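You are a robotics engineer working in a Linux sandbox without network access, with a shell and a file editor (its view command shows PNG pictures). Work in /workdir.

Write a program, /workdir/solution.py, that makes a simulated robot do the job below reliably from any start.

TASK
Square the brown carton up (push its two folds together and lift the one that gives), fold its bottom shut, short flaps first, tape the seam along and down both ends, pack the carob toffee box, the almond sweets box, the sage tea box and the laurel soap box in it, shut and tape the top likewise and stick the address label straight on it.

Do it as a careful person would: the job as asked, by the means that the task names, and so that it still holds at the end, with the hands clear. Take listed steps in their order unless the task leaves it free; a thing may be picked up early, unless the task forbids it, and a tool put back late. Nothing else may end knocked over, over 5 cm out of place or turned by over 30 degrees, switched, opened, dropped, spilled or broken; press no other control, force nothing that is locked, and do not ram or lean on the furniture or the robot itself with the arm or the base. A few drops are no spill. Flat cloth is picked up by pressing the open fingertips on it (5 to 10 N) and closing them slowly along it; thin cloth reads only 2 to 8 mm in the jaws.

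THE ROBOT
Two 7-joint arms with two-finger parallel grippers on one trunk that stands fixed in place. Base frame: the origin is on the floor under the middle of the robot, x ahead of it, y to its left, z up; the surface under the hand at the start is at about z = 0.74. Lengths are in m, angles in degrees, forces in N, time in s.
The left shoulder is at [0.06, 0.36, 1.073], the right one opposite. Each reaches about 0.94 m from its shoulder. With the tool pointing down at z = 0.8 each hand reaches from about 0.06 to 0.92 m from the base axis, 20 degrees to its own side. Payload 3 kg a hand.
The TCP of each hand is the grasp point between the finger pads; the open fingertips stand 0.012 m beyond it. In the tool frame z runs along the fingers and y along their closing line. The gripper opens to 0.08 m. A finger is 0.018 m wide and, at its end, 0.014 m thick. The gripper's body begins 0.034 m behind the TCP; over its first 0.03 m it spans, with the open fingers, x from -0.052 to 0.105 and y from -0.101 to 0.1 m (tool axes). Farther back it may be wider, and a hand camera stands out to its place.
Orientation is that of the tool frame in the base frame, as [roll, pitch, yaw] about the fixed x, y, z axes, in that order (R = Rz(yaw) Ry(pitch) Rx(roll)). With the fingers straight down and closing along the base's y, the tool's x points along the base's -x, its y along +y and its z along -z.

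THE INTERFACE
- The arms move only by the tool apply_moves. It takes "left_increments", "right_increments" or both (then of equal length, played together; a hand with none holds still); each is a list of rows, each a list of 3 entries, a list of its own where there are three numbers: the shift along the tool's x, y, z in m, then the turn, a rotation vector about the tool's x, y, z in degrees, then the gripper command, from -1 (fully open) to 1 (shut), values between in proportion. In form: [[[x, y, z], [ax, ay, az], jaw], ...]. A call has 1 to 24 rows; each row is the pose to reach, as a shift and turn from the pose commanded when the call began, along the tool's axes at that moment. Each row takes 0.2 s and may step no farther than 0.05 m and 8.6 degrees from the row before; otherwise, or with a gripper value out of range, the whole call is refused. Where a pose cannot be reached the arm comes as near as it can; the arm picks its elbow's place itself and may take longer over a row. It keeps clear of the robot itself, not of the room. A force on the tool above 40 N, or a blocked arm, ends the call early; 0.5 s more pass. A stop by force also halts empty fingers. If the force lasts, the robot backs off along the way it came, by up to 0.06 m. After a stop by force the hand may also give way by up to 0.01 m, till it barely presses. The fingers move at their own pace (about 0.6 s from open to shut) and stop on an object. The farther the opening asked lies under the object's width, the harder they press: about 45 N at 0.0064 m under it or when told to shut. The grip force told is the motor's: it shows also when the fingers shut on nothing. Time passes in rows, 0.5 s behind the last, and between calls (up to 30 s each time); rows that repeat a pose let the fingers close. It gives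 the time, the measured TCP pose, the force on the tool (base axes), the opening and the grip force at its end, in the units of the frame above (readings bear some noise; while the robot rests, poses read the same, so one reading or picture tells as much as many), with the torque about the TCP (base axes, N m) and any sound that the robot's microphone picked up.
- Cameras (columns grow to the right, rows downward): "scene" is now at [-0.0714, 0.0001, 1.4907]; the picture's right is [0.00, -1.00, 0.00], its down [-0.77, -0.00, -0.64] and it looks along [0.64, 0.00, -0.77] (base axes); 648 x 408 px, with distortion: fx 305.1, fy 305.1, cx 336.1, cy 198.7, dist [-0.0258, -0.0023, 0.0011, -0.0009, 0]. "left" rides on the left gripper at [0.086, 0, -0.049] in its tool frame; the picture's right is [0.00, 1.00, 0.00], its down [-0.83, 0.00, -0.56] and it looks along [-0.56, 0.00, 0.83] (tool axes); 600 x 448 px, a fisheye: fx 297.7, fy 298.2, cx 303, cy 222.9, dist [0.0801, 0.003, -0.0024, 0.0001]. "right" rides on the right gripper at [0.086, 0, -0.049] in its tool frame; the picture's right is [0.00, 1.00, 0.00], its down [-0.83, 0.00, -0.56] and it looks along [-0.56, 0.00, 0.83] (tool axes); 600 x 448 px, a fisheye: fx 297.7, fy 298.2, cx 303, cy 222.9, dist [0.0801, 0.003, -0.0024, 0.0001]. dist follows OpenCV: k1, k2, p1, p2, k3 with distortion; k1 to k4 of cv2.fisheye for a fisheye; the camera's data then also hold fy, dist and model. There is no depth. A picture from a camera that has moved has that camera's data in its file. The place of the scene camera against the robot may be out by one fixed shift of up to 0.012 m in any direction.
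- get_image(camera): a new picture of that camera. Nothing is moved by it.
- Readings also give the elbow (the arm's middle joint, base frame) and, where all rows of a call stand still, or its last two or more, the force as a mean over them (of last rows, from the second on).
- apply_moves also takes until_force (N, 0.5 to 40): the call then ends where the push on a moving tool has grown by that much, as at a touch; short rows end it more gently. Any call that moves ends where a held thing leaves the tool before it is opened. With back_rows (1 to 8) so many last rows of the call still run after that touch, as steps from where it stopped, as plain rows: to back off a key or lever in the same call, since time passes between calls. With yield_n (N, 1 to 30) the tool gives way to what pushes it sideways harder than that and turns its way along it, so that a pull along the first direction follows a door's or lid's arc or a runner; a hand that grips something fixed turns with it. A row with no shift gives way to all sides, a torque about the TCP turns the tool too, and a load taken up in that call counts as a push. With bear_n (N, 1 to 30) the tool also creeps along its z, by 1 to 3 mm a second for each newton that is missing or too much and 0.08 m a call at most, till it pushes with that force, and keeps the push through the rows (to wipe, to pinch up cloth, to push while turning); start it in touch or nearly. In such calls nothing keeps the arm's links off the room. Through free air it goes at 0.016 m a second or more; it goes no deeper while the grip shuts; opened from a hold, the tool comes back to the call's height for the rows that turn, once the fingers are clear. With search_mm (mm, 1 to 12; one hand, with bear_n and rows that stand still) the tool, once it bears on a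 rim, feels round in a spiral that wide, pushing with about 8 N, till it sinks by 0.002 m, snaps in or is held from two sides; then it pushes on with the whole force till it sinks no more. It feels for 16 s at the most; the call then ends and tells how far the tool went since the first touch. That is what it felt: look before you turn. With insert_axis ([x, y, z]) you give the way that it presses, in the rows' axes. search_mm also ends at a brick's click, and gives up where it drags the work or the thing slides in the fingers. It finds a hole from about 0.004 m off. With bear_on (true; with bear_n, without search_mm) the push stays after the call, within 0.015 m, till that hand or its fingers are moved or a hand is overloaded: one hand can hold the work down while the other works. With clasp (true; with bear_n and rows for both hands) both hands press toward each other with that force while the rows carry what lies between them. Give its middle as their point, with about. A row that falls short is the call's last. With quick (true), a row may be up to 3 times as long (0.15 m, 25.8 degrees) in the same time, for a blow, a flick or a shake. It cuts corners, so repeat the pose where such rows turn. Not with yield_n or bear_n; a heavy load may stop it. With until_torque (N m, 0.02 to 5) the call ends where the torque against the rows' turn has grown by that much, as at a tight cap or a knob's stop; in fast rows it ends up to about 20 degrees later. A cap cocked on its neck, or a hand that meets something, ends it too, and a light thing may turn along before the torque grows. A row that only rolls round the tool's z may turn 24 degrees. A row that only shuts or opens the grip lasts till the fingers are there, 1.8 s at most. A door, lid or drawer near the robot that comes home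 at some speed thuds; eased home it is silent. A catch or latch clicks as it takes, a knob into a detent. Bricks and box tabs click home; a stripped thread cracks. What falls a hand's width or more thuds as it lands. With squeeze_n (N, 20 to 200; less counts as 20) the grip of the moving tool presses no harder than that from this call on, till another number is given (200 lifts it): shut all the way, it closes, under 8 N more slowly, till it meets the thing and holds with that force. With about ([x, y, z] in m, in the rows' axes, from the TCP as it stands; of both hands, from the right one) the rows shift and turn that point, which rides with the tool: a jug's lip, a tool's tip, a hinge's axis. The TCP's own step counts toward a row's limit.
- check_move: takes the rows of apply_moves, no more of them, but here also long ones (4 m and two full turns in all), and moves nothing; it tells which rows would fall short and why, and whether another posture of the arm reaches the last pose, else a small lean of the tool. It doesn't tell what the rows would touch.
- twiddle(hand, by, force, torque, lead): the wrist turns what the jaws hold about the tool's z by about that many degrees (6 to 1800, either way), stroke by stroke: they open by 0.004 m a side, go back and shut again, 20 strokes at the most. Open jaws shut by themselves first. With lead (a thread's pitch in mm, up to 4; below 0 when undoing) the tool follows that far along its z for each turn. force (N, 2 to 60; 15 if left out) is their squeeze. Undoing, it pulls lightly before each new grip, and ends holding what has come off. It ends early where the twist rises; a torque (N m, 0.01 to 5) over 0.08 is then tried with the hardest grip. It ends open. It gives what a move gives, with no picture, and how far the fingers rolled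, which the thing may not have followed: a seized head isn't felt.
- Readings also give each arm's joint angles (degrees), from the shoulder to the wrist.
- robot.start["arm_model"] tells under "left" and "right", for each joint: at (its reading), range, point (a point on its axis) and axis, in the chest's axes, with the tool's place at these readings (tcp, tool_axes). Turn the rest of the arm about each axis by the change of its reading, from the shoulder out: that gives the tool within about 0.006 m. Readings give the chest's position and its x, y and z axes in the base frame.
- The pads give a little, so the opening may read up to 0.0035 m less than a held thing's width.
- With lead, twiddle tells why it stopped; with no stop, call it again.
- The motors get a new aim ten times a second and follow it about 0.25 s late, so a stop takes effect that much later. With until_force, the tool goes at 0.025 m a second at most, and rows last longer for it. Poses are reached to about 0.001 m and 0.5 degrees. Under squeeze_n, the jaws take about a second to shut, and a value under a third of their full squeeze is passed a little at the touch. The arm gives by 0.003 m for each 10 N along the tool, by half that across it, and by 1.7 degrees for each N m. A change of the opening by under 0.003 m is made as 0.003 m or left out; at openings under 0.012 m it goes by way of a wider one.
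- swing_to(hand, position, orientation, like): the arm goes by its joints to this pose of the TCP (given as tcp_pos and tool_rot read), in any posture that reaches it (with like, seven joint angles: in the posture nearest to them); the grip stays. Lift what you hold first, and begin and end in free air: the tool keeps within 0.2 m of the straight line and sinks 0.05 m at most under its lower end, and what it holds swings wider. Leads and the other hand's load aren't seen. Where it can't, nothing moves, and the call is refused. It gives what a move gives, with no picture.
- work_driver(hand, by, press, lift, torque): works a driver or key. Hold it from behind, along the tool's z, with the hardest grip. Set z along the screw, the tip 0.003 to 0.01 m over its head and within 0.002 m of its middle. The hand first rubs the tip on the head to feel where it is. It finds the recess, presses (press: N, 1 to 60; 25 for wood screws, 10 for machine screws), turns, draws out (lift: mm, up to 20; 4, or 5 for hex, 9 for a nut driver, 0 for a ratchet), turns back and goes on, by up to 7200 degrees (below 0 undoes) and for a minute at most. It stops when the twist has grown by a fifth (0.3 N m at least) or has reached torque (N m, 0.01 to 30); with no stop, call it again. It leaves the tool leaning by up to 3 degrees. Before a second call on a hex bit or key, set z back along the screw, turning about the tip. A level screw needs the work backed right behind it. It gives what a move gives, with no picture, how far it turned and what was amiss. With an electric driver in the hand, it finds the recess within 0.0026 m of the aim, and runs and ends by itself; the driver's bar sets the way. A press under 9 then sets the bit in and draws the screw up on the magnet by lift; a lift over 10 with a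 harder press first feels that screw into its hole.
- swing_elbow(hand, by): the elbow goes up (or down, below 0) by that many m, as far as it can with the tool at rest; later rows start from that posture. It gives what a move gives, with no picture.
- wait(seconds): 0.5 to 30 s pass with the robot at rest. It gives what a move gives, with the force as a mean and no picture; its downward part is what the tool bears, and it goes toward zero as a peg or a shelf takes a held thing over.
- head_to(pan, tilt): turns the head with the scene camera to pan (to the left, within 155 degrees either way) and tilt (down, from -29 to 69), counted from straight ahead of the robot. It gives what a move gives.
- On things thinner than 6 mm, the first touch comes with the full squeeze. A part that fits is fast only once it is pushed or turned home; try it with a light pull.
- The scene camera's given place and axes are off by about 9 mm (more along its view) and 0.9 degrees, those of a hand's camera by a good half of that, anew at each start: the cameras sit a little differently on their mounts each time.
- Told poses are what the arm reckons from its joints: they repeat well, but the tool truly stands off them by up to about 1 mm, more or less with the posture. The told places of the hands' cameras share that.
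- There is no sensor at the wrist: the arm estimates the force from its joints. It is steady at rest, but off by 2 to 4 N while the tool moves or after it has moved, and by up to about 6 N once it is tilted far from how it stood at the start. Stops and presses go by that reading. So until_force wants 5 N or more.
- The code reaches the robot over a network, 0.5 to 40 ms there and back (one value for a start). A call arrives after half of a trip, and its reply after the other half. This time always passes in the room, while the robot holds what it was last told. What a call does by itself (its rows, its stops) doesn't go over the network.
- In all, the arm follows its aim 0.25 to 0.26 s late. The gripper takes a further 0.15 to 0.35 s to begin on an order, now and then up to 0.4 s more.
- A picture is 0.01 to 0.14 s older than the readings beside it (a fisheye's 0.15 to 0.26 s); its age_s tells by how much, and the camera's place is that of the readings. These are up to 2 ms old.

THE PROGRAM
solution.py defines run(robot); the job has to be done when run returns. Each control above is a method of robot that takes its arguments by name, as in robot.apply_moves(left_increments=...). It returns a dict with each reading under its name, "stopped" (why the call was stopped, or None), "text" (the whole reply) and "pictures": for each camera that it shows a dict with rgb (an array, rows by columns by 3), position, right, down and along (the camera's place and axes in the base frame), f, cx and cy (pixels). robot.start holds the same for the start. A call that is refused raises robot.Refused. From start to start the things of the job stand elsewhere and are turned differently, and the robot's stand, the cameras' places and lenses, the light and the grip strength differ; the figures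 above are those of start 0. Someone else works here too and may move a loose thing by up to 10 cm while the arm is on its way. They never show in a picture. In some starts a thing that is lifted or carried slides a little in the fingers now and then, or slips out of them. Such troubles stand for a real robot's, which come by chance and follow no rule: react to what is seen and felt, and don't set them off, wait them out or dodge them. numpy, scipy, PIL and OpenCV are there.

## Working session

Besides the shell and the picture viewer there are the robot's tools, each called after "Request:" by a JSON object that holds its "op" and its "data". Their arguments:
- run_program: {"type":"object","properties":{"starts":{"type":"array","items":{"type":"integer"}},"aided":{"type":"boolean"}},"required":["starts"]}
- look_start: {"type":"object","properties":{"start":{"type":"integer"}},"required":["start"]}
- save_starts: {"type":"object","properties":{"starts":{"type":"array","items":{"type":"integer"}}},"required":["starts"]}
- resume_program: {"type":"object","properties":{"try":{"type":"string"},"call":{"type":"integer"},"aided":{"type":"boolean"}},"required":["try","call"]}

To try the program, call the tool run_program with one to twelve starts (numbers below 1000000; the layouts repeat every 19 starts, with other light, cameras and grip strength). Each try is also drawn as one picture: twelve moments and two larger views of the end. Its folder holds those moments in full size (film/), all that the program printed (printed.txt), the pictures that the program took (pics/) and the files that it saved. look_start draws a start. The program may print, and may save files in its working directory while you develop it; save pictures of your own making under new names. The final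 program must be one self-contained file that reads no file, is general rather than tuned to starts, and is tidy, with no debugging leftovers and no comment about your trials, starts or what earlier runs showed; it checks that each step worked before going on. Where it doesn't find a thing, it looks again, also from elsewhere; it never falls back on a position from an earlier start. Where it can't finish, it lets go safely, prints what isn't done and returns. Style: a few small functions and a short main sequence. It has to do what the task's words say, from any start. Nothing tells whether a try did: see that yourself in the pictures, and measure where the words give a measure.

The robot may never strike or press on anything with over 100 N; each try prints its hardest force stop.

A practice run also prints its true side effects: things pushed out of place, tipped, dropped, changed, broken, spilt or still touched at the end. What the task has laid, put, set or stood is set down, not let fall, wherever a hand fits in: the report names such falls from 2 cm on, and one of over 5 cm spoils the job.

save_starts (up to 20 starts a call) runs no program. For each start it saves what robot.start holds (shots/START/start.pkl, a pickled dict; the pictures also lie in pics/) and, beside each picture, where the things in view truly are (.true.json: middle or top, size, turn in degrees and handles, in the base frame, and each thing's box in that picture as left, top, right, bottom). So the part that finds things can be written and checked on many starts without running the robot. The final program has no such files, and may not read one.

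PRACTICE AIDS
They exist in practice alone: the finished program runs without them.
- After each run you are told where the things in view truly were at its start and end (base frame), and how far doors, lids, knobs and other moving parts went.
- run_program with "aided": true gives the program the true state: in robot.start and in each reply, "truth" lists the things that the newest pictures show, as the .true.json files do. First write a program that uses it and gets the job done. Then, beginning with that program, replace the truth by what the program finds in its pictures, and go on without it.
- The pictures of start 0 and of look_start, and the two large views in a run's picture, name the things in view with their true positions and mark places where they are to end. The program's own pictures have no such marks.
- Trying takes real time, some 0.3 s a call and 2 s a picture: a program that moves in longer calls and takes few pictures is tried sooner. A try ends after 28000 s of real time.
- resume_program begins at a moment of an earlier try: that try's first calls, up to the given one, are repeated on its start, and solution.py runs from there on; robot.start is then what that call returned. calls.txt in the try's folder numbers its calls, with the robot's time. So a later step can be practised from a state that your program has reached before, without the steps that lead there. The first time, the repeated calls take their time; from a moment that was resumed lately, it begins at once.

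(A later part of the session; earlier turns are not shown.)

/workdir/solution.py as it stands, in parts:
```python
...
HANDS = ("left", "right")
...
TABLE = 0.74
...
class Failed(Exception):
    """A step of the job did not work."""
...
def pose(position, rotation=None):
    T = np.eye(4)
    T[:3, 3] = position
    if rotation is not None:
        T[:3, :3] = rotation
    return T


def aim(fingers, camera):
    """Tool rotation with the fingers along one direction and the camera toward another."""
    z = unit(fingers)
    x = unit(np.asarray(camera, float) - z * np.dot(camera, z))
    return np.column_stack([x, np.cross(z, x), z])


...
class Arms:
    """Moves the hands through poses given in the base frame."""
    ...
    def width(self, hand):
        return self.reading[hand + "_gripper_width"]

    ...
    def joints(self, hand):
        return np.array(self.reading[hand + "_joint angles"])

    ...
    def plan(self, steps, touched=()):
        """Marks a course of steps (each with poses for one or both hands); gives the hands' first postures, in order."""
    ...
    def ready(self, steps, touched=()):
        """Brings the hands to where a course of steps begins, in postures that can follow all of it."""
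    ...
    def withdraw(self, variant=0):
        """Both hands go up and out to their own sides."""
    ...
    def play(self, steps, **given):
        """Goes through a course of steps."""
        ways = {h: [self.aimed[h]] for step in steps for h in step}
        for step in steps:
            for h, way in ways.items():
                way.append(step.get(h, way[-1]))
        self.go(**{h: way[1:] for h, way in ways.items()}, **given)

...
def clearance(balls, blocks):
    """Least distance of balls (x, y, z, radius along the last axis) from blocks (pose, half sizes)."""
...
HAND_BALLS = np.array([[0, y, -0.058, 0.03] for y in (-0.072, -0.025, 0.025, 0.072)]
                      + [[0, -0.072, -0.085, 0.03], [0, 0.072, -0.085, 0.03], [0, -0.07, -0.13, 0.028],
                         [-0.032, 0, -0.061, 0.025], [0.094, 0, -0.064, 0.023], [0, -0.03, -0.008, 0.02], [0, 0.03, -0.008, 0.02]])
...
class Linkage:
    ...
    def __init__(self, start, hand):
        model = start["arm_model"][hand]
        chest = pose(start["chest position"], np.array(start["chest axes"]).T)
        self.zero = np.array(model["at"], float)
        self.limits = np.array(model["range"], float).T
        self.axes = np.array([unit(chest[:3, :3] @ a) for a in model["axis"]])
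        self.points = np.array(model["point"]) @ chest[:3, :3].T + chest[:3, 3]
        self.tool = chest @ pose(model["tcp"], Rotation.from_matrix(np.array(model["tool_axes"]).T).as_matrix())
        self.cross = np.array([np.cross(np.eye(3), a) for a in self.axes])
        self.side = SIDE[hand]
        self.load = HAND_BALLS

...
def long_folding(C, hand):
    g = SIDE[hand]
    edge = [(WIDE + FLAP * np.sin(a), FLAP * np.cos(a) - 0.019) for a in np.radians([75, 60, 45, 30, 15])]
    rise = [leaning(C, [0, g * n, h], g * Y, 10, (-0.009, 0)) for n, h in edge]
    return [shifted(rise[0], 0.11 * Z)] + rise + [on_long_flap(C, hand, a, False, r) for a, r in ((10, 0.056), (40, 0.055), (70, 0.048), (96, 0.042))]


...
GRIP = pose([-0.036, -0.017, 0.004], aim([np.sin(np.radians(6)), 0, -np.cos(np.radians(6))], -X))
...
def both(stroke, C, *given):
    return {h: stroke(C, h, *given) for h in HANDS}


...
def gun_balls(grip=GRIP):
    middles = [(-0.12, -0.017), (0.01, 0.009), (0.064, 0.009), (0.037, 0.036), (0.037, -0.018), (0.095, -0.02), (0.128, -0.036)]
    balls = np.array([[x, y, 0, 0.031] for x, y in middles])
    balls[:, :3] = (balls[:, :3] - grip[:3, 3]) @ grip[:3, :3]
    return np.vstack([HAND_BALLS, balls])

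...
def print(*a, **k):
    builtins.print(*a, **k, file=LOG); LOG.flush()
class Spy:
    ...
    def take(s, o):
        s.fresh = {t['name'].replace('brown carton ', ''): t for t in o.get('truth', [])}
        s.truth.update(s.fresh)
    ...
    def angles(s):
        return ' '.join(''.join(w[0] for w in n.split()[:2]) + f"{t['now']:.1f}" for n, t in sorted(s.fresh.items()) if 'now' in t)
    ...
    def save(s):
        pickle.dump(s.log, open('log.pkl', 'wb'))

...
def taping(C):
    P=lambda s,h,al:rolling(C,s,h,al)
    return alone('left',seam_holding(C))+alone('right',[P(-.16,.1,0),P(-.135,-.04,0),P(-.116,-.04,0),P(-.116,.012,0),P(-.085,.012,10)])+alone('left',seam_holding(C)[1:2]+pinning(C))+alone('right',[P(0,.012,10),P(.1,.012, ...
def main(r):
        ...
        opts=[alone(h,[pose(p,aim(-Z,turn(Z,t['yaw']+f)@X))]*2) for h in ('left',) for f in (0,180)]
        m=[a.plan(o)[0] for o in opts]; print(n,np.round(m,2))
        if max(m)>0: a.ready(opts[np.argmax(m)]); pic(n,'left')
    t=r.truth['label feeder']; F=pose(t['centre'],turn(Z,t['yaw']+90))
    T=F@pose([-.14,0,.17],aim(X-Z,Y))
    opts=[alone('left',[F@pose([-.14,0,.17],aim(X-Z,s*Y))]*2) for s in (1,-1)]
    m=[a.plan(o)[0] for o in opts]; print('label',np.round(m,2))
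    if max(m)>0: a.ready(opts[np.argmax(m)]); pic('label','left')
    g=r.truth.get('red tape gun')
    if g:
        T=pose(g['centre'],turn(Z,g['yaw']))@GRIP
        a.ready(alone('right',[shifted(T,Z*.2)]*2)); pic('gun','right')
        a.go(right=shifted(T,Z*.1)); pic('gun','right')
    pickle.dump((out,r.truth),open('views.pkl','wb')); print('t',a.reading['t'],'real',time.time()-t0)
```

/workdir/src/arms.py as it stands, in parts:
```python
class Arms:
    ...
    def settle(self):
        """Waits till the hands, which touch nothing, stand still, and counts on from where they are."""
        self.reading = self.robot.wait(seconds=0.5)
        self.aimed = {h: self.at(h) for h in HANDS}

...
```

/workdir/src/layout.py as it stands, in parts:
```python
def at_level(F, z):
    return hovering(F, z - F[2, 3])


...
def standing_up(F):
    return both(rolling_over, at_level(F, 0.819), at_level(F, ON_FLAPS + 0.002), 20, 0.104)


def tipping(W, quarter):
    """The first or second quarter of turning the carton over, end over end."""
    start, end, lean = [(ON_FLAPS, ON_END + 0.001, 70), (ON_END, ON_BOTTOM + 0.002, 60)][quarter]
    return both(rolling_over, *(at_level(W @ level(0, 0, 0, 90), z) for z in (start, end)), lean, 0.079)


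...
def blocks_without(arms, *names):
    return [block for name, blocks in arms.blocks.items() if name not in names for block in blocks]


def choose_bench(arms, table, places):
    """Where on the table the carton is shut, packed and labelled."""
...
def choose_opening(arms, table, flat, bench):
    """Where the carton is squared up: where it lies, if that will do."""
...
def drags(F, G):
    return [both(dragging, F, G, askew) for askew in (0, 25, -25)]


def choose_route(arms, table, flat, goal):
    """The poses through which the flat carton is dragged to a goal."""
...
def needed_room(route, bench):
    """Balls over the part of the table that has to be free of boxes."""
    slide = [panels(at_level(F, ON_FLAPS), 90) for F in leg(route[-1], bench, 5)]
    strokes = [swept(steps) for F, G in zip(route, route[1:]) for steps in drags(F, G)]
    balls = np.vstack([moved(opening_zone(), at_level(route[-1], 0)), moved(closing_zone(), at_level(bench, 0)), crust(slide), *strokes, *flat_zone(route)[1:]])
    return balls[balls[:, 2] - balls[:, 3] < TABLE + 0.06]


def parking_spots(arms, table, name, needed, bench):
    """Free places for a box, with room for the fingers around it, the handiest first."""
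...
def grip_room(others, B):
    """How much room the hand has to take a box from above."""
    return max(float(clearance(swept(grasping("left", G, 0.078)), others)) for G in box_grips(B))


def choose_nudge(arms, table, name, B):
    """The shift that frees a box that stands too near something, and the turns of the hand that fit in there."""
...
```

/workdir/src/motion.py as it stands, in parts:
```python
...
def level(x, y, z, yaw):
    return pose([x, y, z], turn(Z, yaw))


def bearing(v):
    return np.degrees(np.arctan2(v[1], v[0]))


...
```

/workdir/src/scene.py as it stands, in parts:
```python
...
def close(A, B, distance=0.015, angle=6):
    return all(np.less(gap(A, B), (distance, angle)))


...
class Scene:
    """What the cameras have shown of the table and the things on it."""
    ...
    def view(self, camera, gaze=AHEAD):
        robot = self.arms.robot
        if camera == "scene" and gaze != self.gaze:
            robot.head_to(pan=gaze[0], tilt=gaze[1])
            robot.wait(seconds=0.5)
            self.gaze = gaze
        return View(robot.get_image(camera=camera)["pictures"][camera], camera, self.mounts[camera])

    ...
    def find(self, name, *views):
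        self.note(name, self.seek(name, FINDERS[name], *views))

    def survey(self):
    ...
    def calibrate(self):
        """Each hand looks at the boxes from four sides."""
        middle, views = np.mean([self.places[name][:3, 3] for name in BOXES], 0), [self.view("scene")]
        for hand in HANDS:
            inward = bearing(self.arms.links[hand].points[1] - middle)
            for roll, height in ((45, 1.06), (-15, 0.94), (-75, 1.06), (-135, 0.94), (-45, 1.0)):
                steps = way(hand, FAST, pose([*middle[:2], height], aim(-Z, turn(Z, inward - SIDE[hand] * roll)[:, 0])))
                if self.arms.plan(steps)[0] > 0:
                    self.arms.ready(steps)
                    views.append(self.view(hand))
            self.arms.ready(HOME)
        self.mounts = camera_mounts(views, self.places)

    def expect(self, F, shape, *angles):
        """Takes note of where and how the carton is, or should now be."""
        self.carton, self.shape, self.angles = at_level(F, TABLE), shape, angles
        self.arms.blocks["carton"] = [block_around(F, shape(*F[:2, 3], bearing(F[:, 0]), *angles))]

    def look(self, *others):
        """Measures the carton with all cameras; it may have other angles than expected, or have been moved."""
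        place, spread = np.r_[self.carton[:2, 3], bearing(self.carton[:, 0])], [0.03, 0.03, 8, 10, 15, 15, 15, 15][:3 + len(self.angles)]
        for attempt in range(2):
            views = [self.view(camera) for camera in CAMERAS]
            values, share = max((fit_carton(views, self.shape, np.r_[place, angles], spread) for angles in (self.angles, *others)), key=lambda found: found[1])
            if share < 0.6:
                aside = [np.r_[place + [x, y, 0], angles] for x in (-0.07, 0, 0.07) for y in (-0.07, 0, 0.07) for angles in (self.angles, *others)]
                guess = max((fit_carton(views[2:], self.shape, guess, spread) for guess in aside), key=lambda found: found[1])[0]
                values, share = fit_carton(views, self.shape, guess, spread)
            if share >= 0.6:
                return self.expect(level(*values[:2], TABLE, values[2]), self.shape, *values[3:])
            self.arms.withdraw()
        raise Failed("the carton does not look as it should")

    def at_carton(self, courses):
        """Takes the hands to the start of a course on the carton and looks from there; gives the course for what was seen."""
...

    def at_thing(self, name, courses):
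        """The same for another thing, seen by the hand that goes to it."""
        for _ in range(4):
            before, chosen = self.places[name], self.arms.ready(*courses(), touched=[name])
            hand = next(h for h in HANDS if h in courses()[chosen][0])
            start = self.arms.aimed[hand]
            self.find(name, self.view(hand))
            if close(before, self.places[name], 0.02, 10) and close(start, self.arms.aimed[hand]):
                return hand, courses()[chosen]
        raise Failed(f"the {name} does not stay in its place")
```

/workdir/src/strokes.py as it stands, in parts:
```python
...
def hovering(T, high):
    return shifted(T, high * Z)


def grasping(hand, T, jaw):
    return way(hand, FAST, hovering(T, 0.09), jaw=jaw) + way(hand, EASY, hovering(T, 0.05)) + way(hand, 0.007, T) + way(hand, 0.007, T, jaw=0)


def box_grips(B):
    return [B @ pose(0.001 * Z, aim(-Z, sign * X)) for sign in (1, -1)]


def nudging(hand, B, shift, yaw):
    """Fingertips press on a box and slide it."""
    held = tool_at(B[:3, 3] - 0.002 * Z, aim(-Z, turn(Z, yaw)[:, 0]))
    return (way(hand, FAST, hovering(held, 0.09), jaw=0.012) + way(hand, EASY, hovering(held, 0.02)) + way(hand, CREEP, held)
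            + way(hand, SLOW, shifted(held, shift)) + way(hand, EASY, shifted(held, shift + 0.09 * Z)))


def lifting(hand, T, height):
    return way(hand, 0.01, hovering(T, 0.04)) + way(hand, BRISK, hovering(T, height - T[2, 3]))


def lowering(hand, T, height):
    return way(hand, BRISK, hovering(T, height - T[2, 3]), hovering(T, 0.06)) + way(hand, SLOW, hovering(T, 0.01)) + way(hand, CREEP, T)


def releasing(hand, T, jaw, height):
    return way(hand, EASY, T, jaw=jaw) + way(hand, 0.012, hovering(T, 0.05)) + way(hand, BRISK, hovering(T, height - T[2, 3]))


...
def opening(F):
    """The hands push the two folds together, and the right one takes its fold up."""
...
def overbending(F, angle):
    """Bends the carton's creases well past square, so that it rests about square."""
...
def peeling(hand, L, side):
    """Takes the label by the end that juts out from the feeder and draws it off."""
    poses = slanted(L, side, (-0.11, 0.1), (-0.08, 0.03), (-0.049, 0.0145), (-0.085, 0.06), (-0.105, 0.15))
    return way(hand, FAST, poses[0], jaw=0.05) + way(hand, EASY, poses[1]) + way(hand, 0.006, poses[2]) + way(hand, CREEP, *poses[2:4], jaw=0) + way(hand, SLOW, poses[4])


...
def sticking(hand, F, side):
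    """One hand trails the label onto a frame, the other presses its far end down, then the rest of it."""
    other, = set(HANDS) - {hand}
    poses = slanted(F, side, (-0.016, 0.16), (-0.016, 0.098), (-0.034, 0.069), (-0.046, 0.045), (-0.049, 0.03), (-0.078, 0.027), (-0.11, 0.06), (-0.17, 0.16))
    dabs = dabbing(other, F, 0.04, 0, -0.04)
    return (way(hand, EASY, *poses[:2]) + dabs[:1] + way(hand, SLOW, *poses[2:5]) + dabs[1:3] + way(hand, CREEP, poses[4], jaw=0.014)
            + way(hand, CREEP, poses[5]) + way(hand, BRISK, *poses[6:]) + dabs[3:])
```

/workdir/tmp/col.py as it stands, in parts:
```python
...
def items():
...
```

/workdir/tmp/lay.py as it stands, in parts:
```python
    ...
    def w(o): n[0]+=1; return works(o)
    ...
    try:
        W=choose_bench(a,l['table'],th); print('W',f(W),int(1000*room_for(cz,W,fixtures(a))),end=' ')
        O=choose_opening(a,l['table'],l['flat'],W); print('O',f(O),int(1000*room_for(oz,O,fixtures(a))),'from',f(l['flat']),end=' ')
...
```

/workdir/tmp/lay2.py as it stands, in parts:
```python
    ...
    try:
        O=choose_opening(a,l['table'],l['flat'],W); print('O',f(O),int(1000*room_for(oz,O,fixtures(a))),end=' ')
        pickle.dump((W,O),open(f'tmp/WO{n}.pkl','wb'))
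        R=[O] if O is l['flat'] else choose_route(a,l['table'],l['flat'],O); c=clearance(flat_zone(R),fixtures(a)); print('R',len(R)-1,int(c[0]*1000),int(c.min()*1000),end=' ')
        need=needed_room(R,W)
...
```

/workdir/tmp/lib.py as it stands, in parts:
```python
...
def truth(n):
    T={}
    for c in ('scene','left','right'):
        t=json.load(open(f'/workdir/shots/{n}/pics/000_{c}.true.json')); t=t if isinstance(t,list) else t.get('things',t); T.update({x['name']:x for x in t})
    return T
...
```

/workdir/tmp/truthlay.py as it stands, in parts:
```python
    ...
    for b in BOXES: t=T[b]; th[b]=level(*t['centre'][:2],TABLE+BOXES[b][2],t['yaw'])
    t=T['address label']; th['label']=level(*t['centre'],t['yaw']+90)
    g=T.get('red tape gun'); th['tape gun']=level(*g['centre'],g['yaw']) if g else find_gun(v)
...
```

```bash
cd /workdir && python3 - <<'EOF'
s=open('src/scene.py').read()
a=s.index('    def at_thing')
s=s[:a]+'''    def at_thing(self, name, courses):
        """Takes a hand to the start of a course on a thing and looks at that from there; tells which course it is."""
        for _ in range(4):
            before, chosen = self.places[name], self.arms.ready(*courses(), touched=[name, "carton"])
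            hand = next(h for h in HANDS if h in courses()[chosen][0])
            start = self.arms.aimed[hand]
            self.find(name, self.view(hand))
            if close(before, self.places[name], 0.02, 10) and close(start, self.arms.aimed[hand]):
                return chosen
        raise Failed(f"the {name} does not stay in its place")
'''
open('src/scene.py','w').write(s)
EOF
cat > src/job.py <<'EOF'


CARRY = 0.97
BOTTOM_UP, TOP_UP = partial(standing, ON_FLAPS, 0), partial(standing, ON_BOTTOM, 90)
UPRIGHT, SPLAYED, HALF_SHUT, FOLDED, SHUT = (0, 0, 0, 0), (-48, 0, -48, 0), (-46, 55, -46, 55), (44, 86, 44, 86), (90, 90, 90, 90)


def check(worked, trouble):
    if not worked:
        raise Failed(trouble)


def free_box(scene, name):
    """Slides a box away from whatever leaves the hand no room to take it."""
    arms = scene.arms
    for _ in range(3):
        if grip_room(blocks_without(arms, name), scene.places[name]) > 0.008:
            return
        shift, yaws = choose_nudge(arms, scene.table, name, scene.places[name])
        ways = [(hand, yaw) for hand in HANDS for yaw in yaws]
        hand, yaw = ways[scene.at_thing(name, lambda: [nudging(hand, scene.places[name], shift, yaw) for hand, yaw in ways])]
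        arms.play(nudging(hand, scene.places[name], shift, yaw))
        arms.settle()
        scene.find(name, scene.view(hand))


def take_box(scene, name, goal):
    """Picks a box up, if possible so that the hand can go straight on to a goal; tells which hand has it."""
    def picking(hand, k):
        grip = box_grips(scene.places[name])[k]
        return grasping(hand, grip, 0.078) + lifting(hand, grip, CARRY)

    arms = scene.arms
    free_box(scene, name)
    ways = [(hand, k, lowering(hand, goal, CARRY)) for hand in HANDS for k in (0, 1)]
    if not any(arms.plan(picking(hand, k) + rest, [name, "carton"])[0] > 0 for hand, k, rest in ways):
        ways = [(hand, k, []) for hand, k, rest in ways]
    hand, k, _ = ways[scene.at_thing(name, lambda: [picking(hand, k) + rest for hand, k, rest in ways])]
    arms.play(picking(hand, k), squeeze_n=20)
    check(abs(arms.width(hand) - BOXES[name][1]) < 0.006, f"the {name} is not in the hand")
    del arms.blocks[name]
    return hand


def park_box(scene, name, needed):
    arms = scene.arms
    spots = parking_spots(arms, scene.table, name, needed, scene.bench)
    spot = next((B for B in spots[:30] if arms.plan(lowering("left", box_grips(B)[1], CARRY), [name])[0] > 0), None)
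    check(spot is not None, f"there is no room for the {name}")
    goal = box_grips(spot)[1]
    hand = take_box(scene, name, goal)
    arms.ready(lowering(hand, goal, CARRY))
    arms.play(lowering(hand, goal, CARRY) + releasing(hand, goal, 0.078, 0.89))
    arms.settle()
    scene.places[name] = spot
    scene.find(name, scene.view(hand))


def clear_boxes(scene, route):
    needed = needed_room(route, scene.bench)
    for name in sorted(BOXES, key=lambda name: -grip_room(blocks_without(scene.arms, name), scene.places[name])):
        if clearance(needed, scene.arms.blocks[name]) < 0.015:
            park_box(scene, name, needed)


def lay_out(scene):
    """Makes room, and drags the flat carton to where both hands can work on it."""
    arms = scene.arms
    scene.bench = choose_bench(arms, scene.table, scene.places)
    goal = choose_opening(arms, scene.table, scene.carton, scene.bench)
    route = [scene.carton]
    for _ in range(7):
        if not close(scene.carton, route[0], 0.03, 10) or len(route) == 1:
            route = [scene.carton] if close(scene.carton, goal, 0.012, 4) else choose_route(arms, scene.table, scene.carton, goal)
            clear_boxes(scene, route)
        if len(route) == 1:
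            return
        route = route[1:]
        arms.play(scene.at_carton(lambda: drags(scene.carton, route[0])))
        arms.settle()
        scene.expect(route[0], lying, 2)
        scene.look()
    raise Failed("the carton does not follow the hands")


def square_up(scene):
    for _ in range(5):
        if scene.angles[0] > 70:
            return
        flat = scene.angles[0] < 15
        scene.arms.play(scene.at_carton(lambda: [opening(scene.carton) if flat else overbending(scene.carton, scene.angles[0])]))
        scene.arms.settle()
        scene.expect(scene.carton, lying, 31 if flat else 81)
        scene.look([2], [31], [55])
    raise Failed("the carton does not stay square")


def rim(scene):
    return at_level(scene.carton, BOTTOM_RIM if scene.shape is BOTTOM_UP else TOP_RIM)


def work(scene, course, shape, angles, F=None, **given):
    """Goes through a course on the carton and sees that it leaves the carton as it should."""
    scene.arms.play(scene.at_carton(lambda: [course()]), **given)
    scene.arms.settle()
    scene.expect(scene.carton if F is None else F, shape, *angles)
    scene.look()


def bring_to_bench(scene):
    for _ in range(3):
        if close(scene.carton, scene.bench, 0.012, 4):
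            return
        work(scene, lambda: both(carrying, rim(scene), at_level(scene.bench, rim(scene)[2, 3])), scene.shape, scene.angles, scene.bench, squeeze_n=20)
    raise Failed("the carton does not follow the hands")


def stand_up(scene):
    work(scene, lambda: standing_up(scene.carton), BOTTOM_UP, (90, *UPRIGHT))
    bring_to_bench(scene)


def turn_over(scene):
    work(scene, lambda: tipping(scene.carton, 0), on_end, ())
    work(scene, lambda: tipping(scene.carton, 1), TOP_UP, (90, *UPRIGHT))
    bring_to_bench(scene)


def splay(scene):
    work(scene, lambda: both(splaying, rim(scene)), scene.shape, (90, *SPLAYED))


def fold_flaps(scene):
    dip = 0.014 if scene.shape is BOTTOM_UP else 0.011
    work(scene, lambda: both(short_folding, rim(scene), dip), scene.shape, (90, *HALF_SHUT))
    work(scene, lambda: long_folding(rim(scene)), scene.shape, (90, *FOLDED))


def take_gun(scene):
    def course():
        grip = scene.places["tape gun"] @ GRIP
        return grasping("right", grip, 0.045) + lifting("right", grip, 1.05)

    arms = scene.arms
    scene.at_thing("tape gun", lambda: [course()])
    arms.play(course(), squeeze_n=200)
    check(arms.width("right") > 0.018, "the tape gun is not in the hand")
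    arms.links["right"].load = gun_balls()
    del arms.blocks["tape gun"]


def return_gun(scene):
    arms, grip = scene.arms, hovering(scene.places["tape gun"] @ GRIP, 0.001)
    arms.ready(lowering("right", grip, CARRY))
    arms.play(lowering("right", grip, CARRY) + releasing("right", grip, 0.05, 0.89))
    arms.links["right"].load = HAND_BALLS
    arms.settle()
    scene.find("tape gun", scene.view("right"))


def tape(scene):
    arms = scene.arms
    take_gun(scene)
    scene.at_carton(lambda: [sum(taping(rim(scene)).values(), [])])
    for stage, steps in taping(rim(scene)).items():
        arms.play(steps)
    scene.expect(scene.carton, scene.shape, 90, *SHUT)
    return_gun(scene)
    scene.look()


def pack_box(scene, name, end, under):
    def goal():
        return at_level(scene.carton, max(0.8, TABLE + 0.01 + under + BOXES[name][2])) @ pose([end * 0.042, 0, 0], aim(-Z, -end * X))

    hand = take_box(scene, name, goal())
    scene.arms.play(scene.at_carton(lambda: [lowering(hand, goal(), CARRY) + releasing(hand, goal(), 0.062, CARRY)]))


def pack(scene):
    stacks = {1: 0, -1: 0}
    for name, end in zip(BOXES, (1, -1, -1, 1)):
        pack_box(scene, name, end, stacks[end])
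        stacks[end] += BOXES[name][2]


def stick_label(scene):
    def sticking_courses(hand):
        frames = [rim(scene) @ level(0, n, 0.002, yaw) for n in (0.036, -0.036) for yaw in (0, 180)]
        return [sticking(hand, F, side) for F in frames]

    arms = scene.arms
    ways = [(hand, side) for hand in HANDS for side in (1, -1)]
    ways = [(hand, side) for hand, side in ways if any(arms.plan(steps, ["carton"])[0] > 0 for steps in sticking_courses(hand, side))]
    hand, side = ways[scene.at_thing("label", lambda: [peeling(hand, scene.places["label"], side) for hand, side in ways])]
    arms.play(peeling(hand, scene.places["label"], side), squeeze_n=20)
    arms.play(scene.at_carton(lambda: sticking_courses(hand, side)))


def look_around(scene):
    scene.survey()
    scene.calibrate()
    scene.survey()


STEPS = [look_around, lay_out, square_up, stand_up, splay, fold_flaps, tape, turn_over, splay, pack, fold_flaps, tape, stick_label]
EOF
sed -i 's/def sticking_courses(hand):/def sticking_courses(hand, side):/' src/job.py
cat > src/devrun.py <<'EOF'

# ---------------- dev run ----------------
import base64, traceback
def _mm(v): return '[' + ' '.join('%.0f' % (1000 * x) for x in v) + ']'
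def _f(T): return '(%.3f,%.3f,%.0f)' % (*T[:2, 3], bearing(T[:, 0]))
def _wrap(cls, name, after):
    old = getattr(cls, name) if isinstance(cls, type) else cls[name]
    def new(*a, **k):
        t0 = time.process_time(); out = old(*a, **k); after(out, time.process_time() - t0, *a, **k); return out
    setattr(cls, name, new) if isinstance(cls, type) else cls.__setitem__(name, new)
SPY = None; LAST = {}
def _note(out, dt, s, name, T):
    t = SPY.fresh.get({'label': 'address label', 'tape gun': 'red tape gun'}.get(name, name)); e = ''
    if t and name != 'leaflet': e = 'err%s %.1f' % (_mm(T[:2, 3] - t['centre'][:2]), (bearing(T[:, 0]) - t['yaw'] - 90 * (name == 'label') + 90) % 180 - 90)
    print('  note', name[:6], _f(T), e)
def _true_carton(s):
    t = SPY.truth.get('brown carton')
    if not t: return ''
    c = np.array(t['centre']); loc = (c - s.carton[:3, 3]) @ s.carton[:3, :3]
    if s.shape is not lying: loc[1] -= np.sign(loc[1]) * .077
    return 'err%s yaw%.1f tilt%s' % (_mm(loc[:2]), (t['yaw'] - bearing(s.carton[:, 0]) + 90) % 180 - 90, t['tilt']) + ' ' + ' '.join(''.join(w[0] for w in n.split()[:2]) + '%.0f' % v['now'] for n, v in sorted(SPY.truth.items()) if 'now' in v and (abs(v['now']) > 2.5) and n not in ('back wall', 'right wall'))
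def _look(out, dt, s, *o): print('  look', _f(s.carton), np.round(s.angles).astype(int), 'sh%.2f' % LAST['share'], _true_carton(s), '%.0fs' % dt)
def _fit(out, dt, *a): LAST['share'] = out[1]; LAST.setdefault('all', []).append(round(out[1], 2))
def _ready(out, dt, s, *c, **k): print('  ready', out, '/', len(c), LAST.get('plans', [])[-len(c):][out], '%.0fs' % dt); LAST['plans'] = []
def _plan(out, dt, s, *a, **k): LAST.setdefault('plans', []).append('%.2f %s' % (out[0], ''.join(h[0] + str(min(int(kind), 2)) for h, kind, q in out[1])))
def _enter(out, dt, s, hand, T, kind, q):
    if kind > 1 or not out: print('  enter', hand, out, 'dq', np.abs(s.joints(hand) - q).max().round())
_wrap(Scene, 'note', _note); _wrap(Scene, 'look', _look); _wrap(globals(), 'fit_carton', _fit); _wrap(Arms, 'ready', _ready); _wrap(Arms, 'plan', _plan); _wrap(Arms, 'enter', _enter)
_wrap(Arms, 'withdraw', lambda *a: print('  WITHDRAW', LAST.get('plans', [])[-8:], LAST.get('all', [])[-3:]))
for _n in ('choose_bench', 'choose_opening'): _wrap(globals(), _n, lambda out, dt, *a, n=_n: print(' ', n, _f(out), '%.0fs' % dt))
_wrap(globals(), 'choose_route', lambda out, dt, *a: print('  route', *map(_f, out), '%.0fs' % dt))
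_wrap(globals(), 'camera_mounts', lambda out, dt, *a: print('  mounts', *[_mm(T[:3, 3]) + str(Rotation.from_matrix(T[:3, :3]).as_rotvec(degrees=True).round(1)) for T in out.values()]))
SHAPES = {'lying': lying, 'bottom': BOTTOM_UP, 'top': TOP_UP, 'end': on_end}
def _state(scene, k):
    a = scene.arms
    d = {n: v for n, v in scene.__dict__.items() if n not in ('arms', 'shape')}
    return dict(k=k, scene=d, shape=[n for n, v in SHAPES.items() if v is scene.shape], blocks=a.blocks, opening=a.opening, aimed=a.aimed, first={n: SPY.first[n] for n in ('arm_model', 'chest position', 'chest axes')})
def run(robot):
    global SPY
    SPY = spy = Spy(robot); first = 0; state = pickle.loads(base64.b64decode(RESUME)) if RESUME else None
    if state: spy.first = state['first']
    spy.start = spy.first; arms = Arms(spy); scene = Scene(arms); result = 'DONE'
    if state:
        scene.__dict__.update(state['scene']); scene.shape = SHAPES[state['shape'][0]]; arms.blocks, arms.opening, first = state['blocks'], state['opening'], state['k']
    try:
        for k, step in list(enumerate(STEPS))[first:STOP]:
            print('STEP', k, step.__name__, 'call', spy.n, 't', arms.reading['t']); pickle.dump(dict(_state(scene, k), call=spy.n), open('state%02d.pkl' % k, 'wb'))
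            result = 'in ' + step.__name__; step(scene); result = 'DONE'
        if STOP: pickle.dump(dict(_state(scene, STOP), call=spy.n), open('state%02d.pkl' % STOP, 'wb'))
        arms.withdraw()
    except Exception as e:
        print(traceback.format_exc()[-900:]); print(LAST.get('plans', [])[-8:], LAST.get('all', [])[-5:]); result += ' ' + repr(e)
        for c in CAMERAS: spy.get_image(camera=c)
    spy.save(); print('END', spy.n, result); builtins.print(result)
EOF
cat > mk.sh <<'EOF'
#!/bin/bash
# mk.sh [stop step] [state.pkl] -> dev solution.py
cd /workdir; cat src/{motion,reach,arms,strokes,camera,sight,layout,scene,job,dev,devrun}.py > solution.py
python3 - "$@" >> solution.py <<'PY'
import sys,base64,pickle
a=sys.argv[1:]; print('STOP =',(int(a[0]) or None) if a else None)
print('RESUME =',repr(base64.b64encode(open(a[1],'rb').read()).decode()) if len(a)>1 else None)
if len(a)>1: print('call',pickle.load(open(a[1],'rb'))['call'],file=sys.stderr)
PY
[ -n "$EXTRA" ] && cat $EXTRA >> solution.py
python3 -m py_compile solution.py && python3 -m pyflakes solution.py 2>/dev/null | head
EOF
./mk.sh 4; python3 -c "
import solution"; rm -f log.txt
```

```text
(no output)
```

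Request:
{"op": "run_program", "data": {"starts": [4,10,2], "aided": true}}

```text
start 4: the program ran to its end; ended at 260 s after 146 calls; force stops 0; side effects: none; picture: runs/054_start4/film.png
truly, at the start (base frame, m): brown carton middle [0.405, -0.125, 0.742], turned -90.0 degrees; carob toffee box middle [0.296, 0.278, 0.756], turned 166.0 degrees; brown carton inside top [0.365, -0.125, 0.818], turned -90.0 degrees; almond sweets box middle [0.301, 0.123, 0.758], turned -172.0 degrees; sage tea box middle [0.426, 0.055, 0.76], turned -107.0 degrees; laurel soap box middle [0.419, 0.171, 0.755], turned 22.0 degrees; address label middle [0.535, 0.13, 0.815], turned -90.0 degrees; brown carton back top flap middle [0.489, -0.275, 0.751], turned to 0.0 degrees (shut 90.0, open 0.0); brown carton front top flap middle [0.489, -0.125, 0.742], turned to 0.0 degrees (shut 90.0, open 0.0); brown carton back wall middle [0.405, -0.275, 0.751], turned to 178.0 degrees (shut 90.0, open 0.0); brown carton left top flap middle [0.485, -0.1, 0.748], turned to 0.0 degrees (shut 90.0, open 0.0); brown carton left wall middle [0.405, -0.1, 0.748], turned to 2.0 degrees (shut 90.0, open 0.0); leaflet middle [0.809, -0.2, 0.873], turned -90.0 degrees; brown carton back bottom flap middle [0.321, -0.275, 0.751], turned to 0.0 degrees (shut 90.0, open 0.0); label feeder middle [0.561, 0.13, 0.777], turned -90.0 degrees; brown carton front bottom flap middle [0.321, -0.125, 0.742], turned to 0.0 degrees (shut 90.0, open 0.0)
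truly, at the end (base frame, m): brown carton middle [0.379, -0.104, 0.742], turned -70.0 degrees; carob toffee box middle [0.296, 0.278, 0.756], turned 166.0 degrees; almond sweets box middle [0.462, 0.3, 0.758], turned 1.0 degrees; sage tea box middle [0.581, 0.339, 0.76], turned 0.0 degrees; laurel soap box middle [0.419, 0.171, 0.755], turned 22.0 degrees; address label middle [0.535, 0.13, 0.815], turned -90.0 degrees; brown carton back wall middle [0.398, -0.154, 0.885], turned to 111.1 degrees (shut 90.0, open 0.0); brown carton back top flap middle [0.477, -0.125, 0.885], turned to 0.0 degrees (shut 90.0, open 0.0); brown carton right wall middle [0.424, -0.225, 0.813], turned to 68.9 degrees (shut 90.0, open 0.0); brown carton back bottom flap middle [0.32, -0.183, 0.885], turned to 0.0 degrees (shut 90.0, open 0.0); brown carton right top flap middle [0.499, -0.197, 0.813], turned to -0.0 degrees (shut 90.0, open 0.0); brown carton left wall middle [0.353, -0.034, 0.814], turned to 68.9 degrees (shut 90.0, open 0.0); brown carton right bottom flap middle [0.349, -0.252, 0.813], turned to -0.0 degrees (shut 90.0, open 0.0); brown carton left top flap middle [0.428, -0.006, 0.814], turned to 0.0 degrees (shut 90.0, open 0.0); brown carton left bottom flap middle [0.279, -0.062, 0.814], turned to 0.2 degrees (shut 90.0, open 0.0); label feeder middle [0.561, 0.13, 0.777], turned -90.0 degrees
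truly, parts that move: brown carton back top flap turns from 90 (shut) to 0 (open) degrees: 0 at the start, 0 to 0 on the way, 0 at the end; brown carton front top flap turns from 90 (shut) to 0 (open) degrees: 0 at the start, 0 to 0.1 on the way, 0.1 at the end; brown carton back wall turns from 90 (shut) to 0 (open) degrees: 178 at the start, 80.1 to 178 on the way, 111.1 at the end; brown carton left top flap turns from 90 (shut) to 0 (open) degrees: 0 at the start, 0 to 0 on the way, 0 at the end; brown carton left wall turns from 90 (shut) to 0 (open) degrees: 2 at the start, 2 to 99.9 on the way, 68.9 at the end; brown carton back bottom flap turns from 90 (shut) to 0 (open) degrees: 0 at the start, 0 to 0 on the way, 0 at the end; brown carton front bottom flap turns from 90 (shut) to 0 (open) degrees: 0 at the start, 0 to 0.1 on the way, 0 at the end; brown carton left bottom flap turns from 90 (shut) to 0 (open) degrees: 0 at the start, 0 to 0.2 on the way, 0.2 at the end
in stand_up Failed('a move was stopped (fell short)')

start 10: the program ran to its end; ended at 339 s after 204 calls; force stops 0; side effects: none; picture: runs/054_start10/film.png
truly, at the start (base frame, m): brown carton middle [0.416, -0.182, 0.742], turned -20.0 degrees; carob toffee box middle [0.502, 0.068, 0.756], turned -11.0 degrees; brown carton inside top [0.403, -0.219, 0.818], turned -20.0 degrees; almond sweets box middle [0.393, 0.173, 0.758], turned -2.0 degrees; sage tea box middle [0.381, 0.028, 0.76], turned -57.0 degrees; laurel soap box middle [0.513, 0.166, 0.755], turned 71.0 degrees; address label middle [0.631, 0.048, 0.815], turned -74.0 degrees; brown carton back bottom flap middle [0.528, -0.313, 0.751], turned to 0.0 degrees (shut 90.0, open 0.0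); brown carton front bottom flap middle [0.387, -0.261, 0.742], turned to 0.0 degrees (shut 90.0, open 0.0); label feeder middle [0.656, 0.055, 0.777], turned -74.0 degrees; brown carton left bottom flap middle [0.365, -0.248, 0.748], turned to 0.0 degrees (shut 90.0, open 0.0); brown carton back wall middle [0.557, -0.234, 0.751], turned to 178.0 degrees (shut 90.0, open 0.0); brown carton left wall middle [0.393, -0.173, 0.748], turned to 2.0 degrees (shut 90.0, open 0.0); brown carton left top flap middle [0.421, -0.098, 0.748], turned to 0.0 degrees (shut 90.0, open 0.0); brown carton front top flap middle [0.446, -0.103, 0.742], turned to 0.0 degrees (shut 90.0, open 0.0); red tape gun middle [0.479, -0.515, 0.769], turned -4.0 degrees
truly, at the end (base frame, m): brown carton middle [0.444, -0.013, 0.742], turned -95.0 degrees; carob toffee box middle [0.481, 0.4, 0.756], turned 0.0 degrees; brown carton inside top [0.405, -0.009, 0.818], turned -95.0 degrees; almond sweets box middle [0.581, 0.279, 0.758], turned 1.0 degrees; sage tea box middle [0.46, 0.28, 0.76], turned 0.0 degrees; laurel soap box middle [0.513, 0.166, 0.755], turned 71.0 degrees; address label middle [0.631, 0.048, 0.815], turned -74.0 degrees; red tape gun middle [0.479, -0.515, 0.769], turned -4.0 degrees; brown carton back top flap middle [0.518, -0.14, 0.835], turned to 0.0 degrees (shut 90.0, open 0.0); brown carton back wall middle [0.434, -0.133, 0.835], turned to 143.5 degrees (shut 90.0, open 0.0); brown carton right top flap middle [0.51, -0.18, 0.787], turned to -0.0 degrees (shut 90.0, open 0.0); brown carton right wall middle [0.43, -0.174, 0.787], turned to 36.5 degrees (shut 90.0, open 0.0); brown carton back bottom flap middle [0.35, -0.125, 0.835], turned to 0.4 degrees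 (shut 90.0, open 0.0)
truly, parts that move: brown carton back bottom flap turns from 90 (shut) to 0 (open) degrees: 0 at the start, 0 to 0.5 on the way, 0.4 at the end; brown carton front bottom flap turns from 90 (shut) to 0 (open) degrees: 0 at the start, 0 to 0.1 on the way, 0.1 at the end; brown carton left bottom flap turns from 90 (shut) to 0 (open) degrees: 0 at the start, 0 to 0.1 on the way, 0.1 at the end; brown carton back wall turns from 90 (shut) to 0 (open) degrees: 178 at the start, 80.7 to 178 on the way, 143.5 at the end; brown carton left wall turns from 90 (shut) to 0 (open) degrees: 2 at the start, 2 to 99.3 on the way, 36.5 at the end; brown carton left top flap turns from 90 (shut) to 0 (open) degrees: 0 at the start, 0 to 0.4 on the way, 0.3 at the end; brown carton front top flap turns from 90 (shut) to 0 (open) degrees: 0 at the start, 0 to 0.1 on the way, 0.1 at the end; brown carton back top flap turns from 90 (shut) to 0 (open) degrees: 0 at the start, 0 to 0 on the way, 0 at the end
in stand_up Failed('the carton does not look as it should')

start 2: the program ran to its end; ended at 109 s after 59 calls; force stops 0; side effects: none; picture: runs/054_start2/film.png
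truly, at the start (base frame, m): brown carton middle [0.405, -0.175, 0.742], turned -90.0 degrees; carob toffee box middle [0.333, -0.025, 0.756], turned -179.0 degrees; brown carton inside top [0.365, -0.175, 0.818], turned -90.0 degrees; almond sweets box middle [0.368, 0.108, 0.758], turned 166.0 degrees; sage tea box middle [0.503, -0.034, 0.76], turned -175.0 degrees; laurel soap box middle [0.39, 0.211, 0.755], turned 57.0 degrees; address label middle [0.535, 0.08, 0.815], turned -90.0 degrees; brown carton back top flap middle [0.489, -0.325, 0.751], turned to 0.0 degrees (shut 90.0, open 0.0); brown carton back wall middle [0.405, -0.325, 0.751], turned to 178.0 degrees (shut 90.0, open 0.0); red tape gun middle [0.444, -0.556, 0.769], turned 10.0 degrees; label feeder middle [0.561, 0.08, 0.777], turned -90.0 degrees; brown carton back bottom flap middle [0.321, -0.325, 0.751], turned to 0.0 degrees (shut 90.0, open 0.0); brown carton front top flap middle [0.489, -0.175, 0.742], turned to 0.0 degrees (shut 90.0, open 0.0); brown carton left top flap middle [0.485, -0.15, 0.748], turned to 0.0 degrees (shut 90.0, open 0.0); brown carton left wall middle [0.405, -0.15, 0.748], turned to 2.0 degrees (shut 90.0, open 0.0); leaflet middle [0.809, -0.25, 0.873], turned -90.0 degrees
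truly, at the end (base frame, m): brown carton middle [0.405, -0.175, 0.742], turned -90.0 degrees; carob toffee box middle [0.333, -0.025, 0.756], turned -179.0 degrees; brown carton inside top [0.365, -0.175, 0.818], turned -90.0 degrees; almond sweets box middle [0.367, 0.11, 0.758], turned 166.0 degrees; sage tea box middle [0.503, -0.034, 0.76], turned -175.0 degrees; laurel soap box middle [0.39, 0.211, 0.755], turned 57.0 degrees; address label middle [0.535, 0.08, 0.815], turned -90.0 degrees; label feeder middle [0.561, 0.08, 0.777], turned -90.0 degrees; brown carton left wall middle [0.405, -0.15, 0.748], turned to 2.0 degrees (shut 90.0, open 0.0); brown carton left bottom flap middle [0.325, -0.15, 0.748], turned to 0.0 degrees (shut 90.0, open 0.0); brown carton left top flap middle [0.485, -0.15, 0.748], turned to 0.0 degrees (shut 90.0, open 0.0); brown carton front bottom flap middle [0.321, -0.175, 0.742], turned to 0.0 degrees (shut 90.0, open 0.0); brown carton front top flap middle [0.489, -0.175, 0.742], turned to 0.0 degrees (shut 90.0, open 0.0); red tape gun middle [0.444, -0.556, 0.769], turned 10.0 degrees; brown carton back top flap middle [0.489, -0.325, 0.751], turned to 0.0 degrees (shut 90.0, open 0.0); brown carton back wall middle [0.405, -0.325, 0.751], turned to 178.0 degrees (shut 90.0, open 0.0)
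truly, parts that move: brown carton back top flap turns from 90 (shut) to 0 (open) degrees: 0 at the start, 0 to 0 on the way, 0 at the end; brown carton back wall turns from 90 (shut) to 0 (open) degrees: 178 at the start, 178 to 178 on the way, 178 at the end; brown carton back bottom flap turns from 90 (shut) to 0 (open) degrees: 0 at the start, 0 to 0 on the way, 0 at the end; brown carton front top flap turns from 90 (shut) to 0 (open) degrees: 0 at the start, 0 to 0 on the way, 0 at the end; brown carton left top flap turns from 90 (shut) to 0 (open) degrees: 0 at the start, 0 to 0 on the way, 0 at the end; brown carton left wall turns from 90 (shut) to 0 (open) degrees: 2 at the start, 2 to 2 on the way, 2 at the end; brown carton front bottom flap turns from 90 (shut) to 0 (open) degrees: 0 at the start, 0 to 0 on the way, 0 at the end; brown carton left bottom flap turns from 90 (shut) to 0 (open) degrees: 0 at the start, 0 to 0 on the way, 0 at the end
in lay_out Failed('a move was stopped (stopped in row 5 (left hand): the held thing left the tool; the commanded pose is now the measured one)')
```

```bash
cd /workdir && cat > lg.sh <<'EOF'
#!/bin/bash
# lg.sh start [grep-v pattern] : log of the latest run of a start
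cd /workdir; d=$(ls -d runs/*_start$1 | tail -1); sed -E "s/ [bflr][bt]-?0\.[0-9]//g; s/ (bw|rw)[0-9.]+//g; s/ apply//; s/0\.([0-9]{3})/.\1/g" $d/log.txt | grep -vE '^#[0-9]+ (pic|[0-9]+s (wait|head_))'
EOF
chmod +x lg.sh; ./lg.sh 4 | grep -v '^#' | cut -c1-170; ./lg.sh 4 | sed -n '/route/,$p' | grep '^#' | tail -32 | cut -c1-170
```

```text
STEP 0 look_around call 1 t 1.1
  ready 0 / 1 1.63 r0l0 1s
  note leafle (.700,-.180,-1) 
  note label (.522,.142,1) err[-13 12] 1.3
  note tape g (.430,-.490,10) err[-14 16] 0.5
  note sage t (.415,.066,75) err[-11 11] 2.0
  note almond (.290,.134,-171) err[-11 11] 1.3
  note carob  (.286,.290,164) err[-10 12] -1.6
  note laurel (.408,.182,-160) err[-11 11] -1.7
  ready 0 / 1 1.62 r0l0 0s
  ready 0 / 1 1.57 l0r0 0s
  ready 0 / 1 1.58 l0r0 0s
  ready 0 / 1 1.57 l0r0 0s
  ready 0 / 1 1.58 l0r0 0s
  ready 0 / 1 1.62 l0r0 1s
  ready 0 / 1 1.60 l0r0 0s
  ready 0 / 1 1.60 r0l0 0s
  ready 0 / 1 1.59 l0r0 0s
  ready 0 / 1 1.59 r0l0 0s
  ready 0 / 1 1.60 l0r0 0s
  ready 0 / 1 1.63 r0l0 1s
  mounts [0 2 -2][-0.1  0.1  0.2] [-1 1 6][0.2 0.5 0.2] [6 -4 -3][0.4 0.4 0.1]
  ready 0 / 1 1.63 r0l0 1s
  note leafle (.710,-.203,0) 
  note label (.537,.129,1) err[2 -1] 0.7
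  note tape g (.442,-.511,10) err[-2 -5] -0.1
  note sage t (.428,.054,76) err[2 -1] 2.6
  note almond (.301,.123,-171) err[-0 -0] 0.7
  note carob  (.297,.280,164) err[1 2] -1.6
  note laurel (.420,.171,-161) err[1 -0] -2.9
STEP 1 lay_out call 48 t 65.3
  choose_bench (.460,-.160,-141) 16s
  choose_opening (.380,-.100,-70) 8s
  route (.404,-.128,-90) (.380,-.100,-70) 2s
  ready 1 / 4 1.38 r0l1 1s
  note almond (.302,.123,-172) err[1 -0] 0.0
  ready 0 / 1 1.58 l0r0 0s
  note almond (.461,.300,-179) err[-1 0] -0.4
  ready 0 / 4 1.56 l0r0 1s
  note sage t (.426,.056,74) err[0 1] 0.5
  ready 0 / 1 1.64 l0r0 0s
  note sage t (.581,.340,-180) err[-0 1] 0.0
  ready 1 / 3 1.52 l0r0 3s
  look (.405,-.125,-90) [3] sh0.81 err[-0 -0] yaw-0.3 tilt0  0s
  look (.379,-.101,-70) [3] sh0.86 err[0 -1] yaw-0.0 tilt0  0s
STEP 2 square_up call 103 t 180.1
  enter right True dq 45.0
  ready 0 / 1 1.30 r2l1 1s
  look (.380,-.100,-70) [3] sh0.92 err[0 -1] yaw-0.0 tilt0  0s
  look (.379,-.101,-70) [25] sh0.92 err[-2 -1] yaw-0.3 tilt0 lw24 1s
  enter left True dq 53.0
  ready 0 / 1 0.92 r0l2 1s
  look (.379,-.100,-70) [24] sh0.83 err[-1 -1] yaw-0.2 tilt0 lw24 0s
  look (.383,-.106,-70) [70] sh0.96 err[-3 -2] yaw-0.4 tilt0 lw69 1s
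STEP 3 stand_up call 141 t 254.0
][0] > 0 and all(self.enter(h, starts[h], kind, q) for h, kind, q in plans[best][1] if h in starts):
                              ~~~^^^^^^^^^^^^^^^^^^^^^^^^^^^^^^^^^^^^^^^^^^^^^^^^^^^^^^^^^^^^^^^^^^^^^^^^^^^^^^^^^^^
  File "solution.py", line 313, in <genexpr>
    if plans[best][0] > 0 and all(self.enter(h, starts[h], kind, q) for h, kind, q in plans[best][1] if h in starts):
                                  ~~~~~~~~~~^^^^^^^^^^^^^^^^^^^^^^^
  File "solution.py", line 1444, in new
    t0 = time.process_time(); out = old(*a, **k); after(out, time.process_time() - t0, *a, **k); return out
                                    ~~~^^^^^^^^^
  File "solution.py", line 323, in enter
    self.play(way(hand, FAST, up))
    ~~~~~~~~~^^^^^^^^^^^^^^^^^^^^^
  File "solution.py", line 275, in play
    raise Failed(f"a move was stopped ({stopped})")
<run_path>.Failed: a move was stopped (fell short)

['0.09 r0l2'] [np.float64(0.83), np.float64(0.96), np.float64(0.36), np.float64(0.96), np.float64(0.96)]
END 146 in stand_up Failed('a move was stopped (fell short)')
#88 164s L[.384 -.124 .898] F[0.2 0.1 -0.4] w78 lw2.0
#89 168s R[.424 -.282 .900] F[-0.6 -1.4 1.3] w80 lw2.0
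#94 171s L[.384 -.123 .899] F[1.5 -0.3 0.2] w38 R[.427 -.278 .899] F[-0.9 -0.4 0.1] w30 lw2.0
#95 172s L[.384 -.122 .798] F[-0.5 -0.3 0.1] w30 R[.426 -.278 .799] F[-0.4 -2.2 1.7] w30 lw2.0
#96 175s L[.384 -.122 .763] F[-1.3 1.9 12.9] w30 R[.427 -.278 .765] F[-4.6 -1.8 19.4] w30 lw2.0
#97 177s L[.359 -.107 .763] F[0.0 -3.1 9.4] w30 R[.453 -.239 .765] F[-2.9 -10.3 16.4] w31 lw2.0
#98 178s L[.359 -.104 .788] F[-0.2 -0.5 -0.4] w30 R[.452 -.237 .789] F[-0.6 -2.1 1.7] w30 lw2.0
#99 179s L[.359 -.104 .899] F[-0.9 0.0 0.3] w30 R[.452 -.236 .900] F[-0.5 -1.0 0.5] w30 lw2.0
#104 184s R[.452 -.236 1.137] F[-1.3 -1.2 1.5] w30 lw2.0
#105 189s swing R[.474 -.358 1.137] F[1.0 -1.3 0.2] w30 lw2.0
#106 191s R[.473 -.359 .875] F[0.0 -1.6 1.4] w30 lw2.0
#107 195s L[.336 .019 .873] F[-0.2 1.1 2.1] w30 lw2.0
#112 197s L[.336 .019 .873] F[-0.3 0.5 1.5] w40 R[.474 -.358 .875] F[-1.1 -0.9 1.1] w41 lw2.0
#113 199s L[.336 .019 .793] F[-0.5 1.3 0.8] w40 R[.473 -.357 .794] F[0.3 -0.6 0.7] w41 lw2.0
#114 200s L[.336 .019 .753] F[-1.3 -0.7 1.1] w40 R[.474 -.358 .755] F[-0.1 0.5 1.6] w41 lw2.0
#115 206s L[.340 .008 .753] F[-4.4 6.8 2.8] w40 R[.458 -.315 .836] F[1.8 -6.1 3.3] w41 lw35.5
#116 211s L[.340 .008 .755] F[-0.3 1.0 1.9] w40 R[.435 -.252 .889] F[-1.4 -2.6 1.3] w41 lw70.9
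#117 214s L[.340 .008 .755] F[0.5 -0.5 1.1] w40 R[.461 -.323 .855] F[0.4 -1.0 0.6] w41 lw23.7
#118 216s R[.465 -.334 .958] F[-0.1 -1.5 0.1] w41 lw23.7
#123 222s R[.462 -.322 .899] F[-0.9 -2.1 1.8] w41 lw23.7
#124 225s L[.341 .008 1.137] F[1.5 1.3 -0.9] w40 lw23.7
#125 226s swing L[.336 .016 1.137] F[0.0 0.7 1.6] w40 lw23.7
#126 228s L[.336 .016 .855] F[1.4 -1.0 0.5] w40 lw23.7
#131 231s L[.336 .017 .855] F[1.0 -1.6 0.8] w40 R[.461 -.321 .899] F[0.1 -1.9 2.1] w41 lw23.7
#132 236s L[.339 .010 .756] F[-3.2 14.1 4.0] w40 R[.443 -.270 .864] F[3.1 -14.4 13.3] w42 lw47.3
#133 241s L[.325 .045 .755] F[0.1 -1.4 0.0] w40 R[.403 -.161 .901] F[-1.1 -2.3 10.6] w41 lw99.9
#134 244s L[.295 .127 .924] F[-0.3 0.2 -0.7] w40 lw99.8
#135 250s R[.407 -.176 .902] F[-3.3 -1.6 8.8] w41 lw96.9
#136 252s R[.426 -.229 .904] F[-1.0 -1.1 1.0] w41 lw70.3
#137 253s R[.447 -.285 .999] F[-0.2 -0.4 1.1] w41 lw68.9
#142 259s R[.444 -.274 .994] F[-2.4 -0.7 0.9] w41 lw68.9
#143 260s L[.295 .128 .925] F[-0.4 0.2 -0.9] w40 lw68.9 left hand out of reach, approached as far as the arm can: row 1 (row 1: joint 6, 7 at its end (1 is at the shoulde
```

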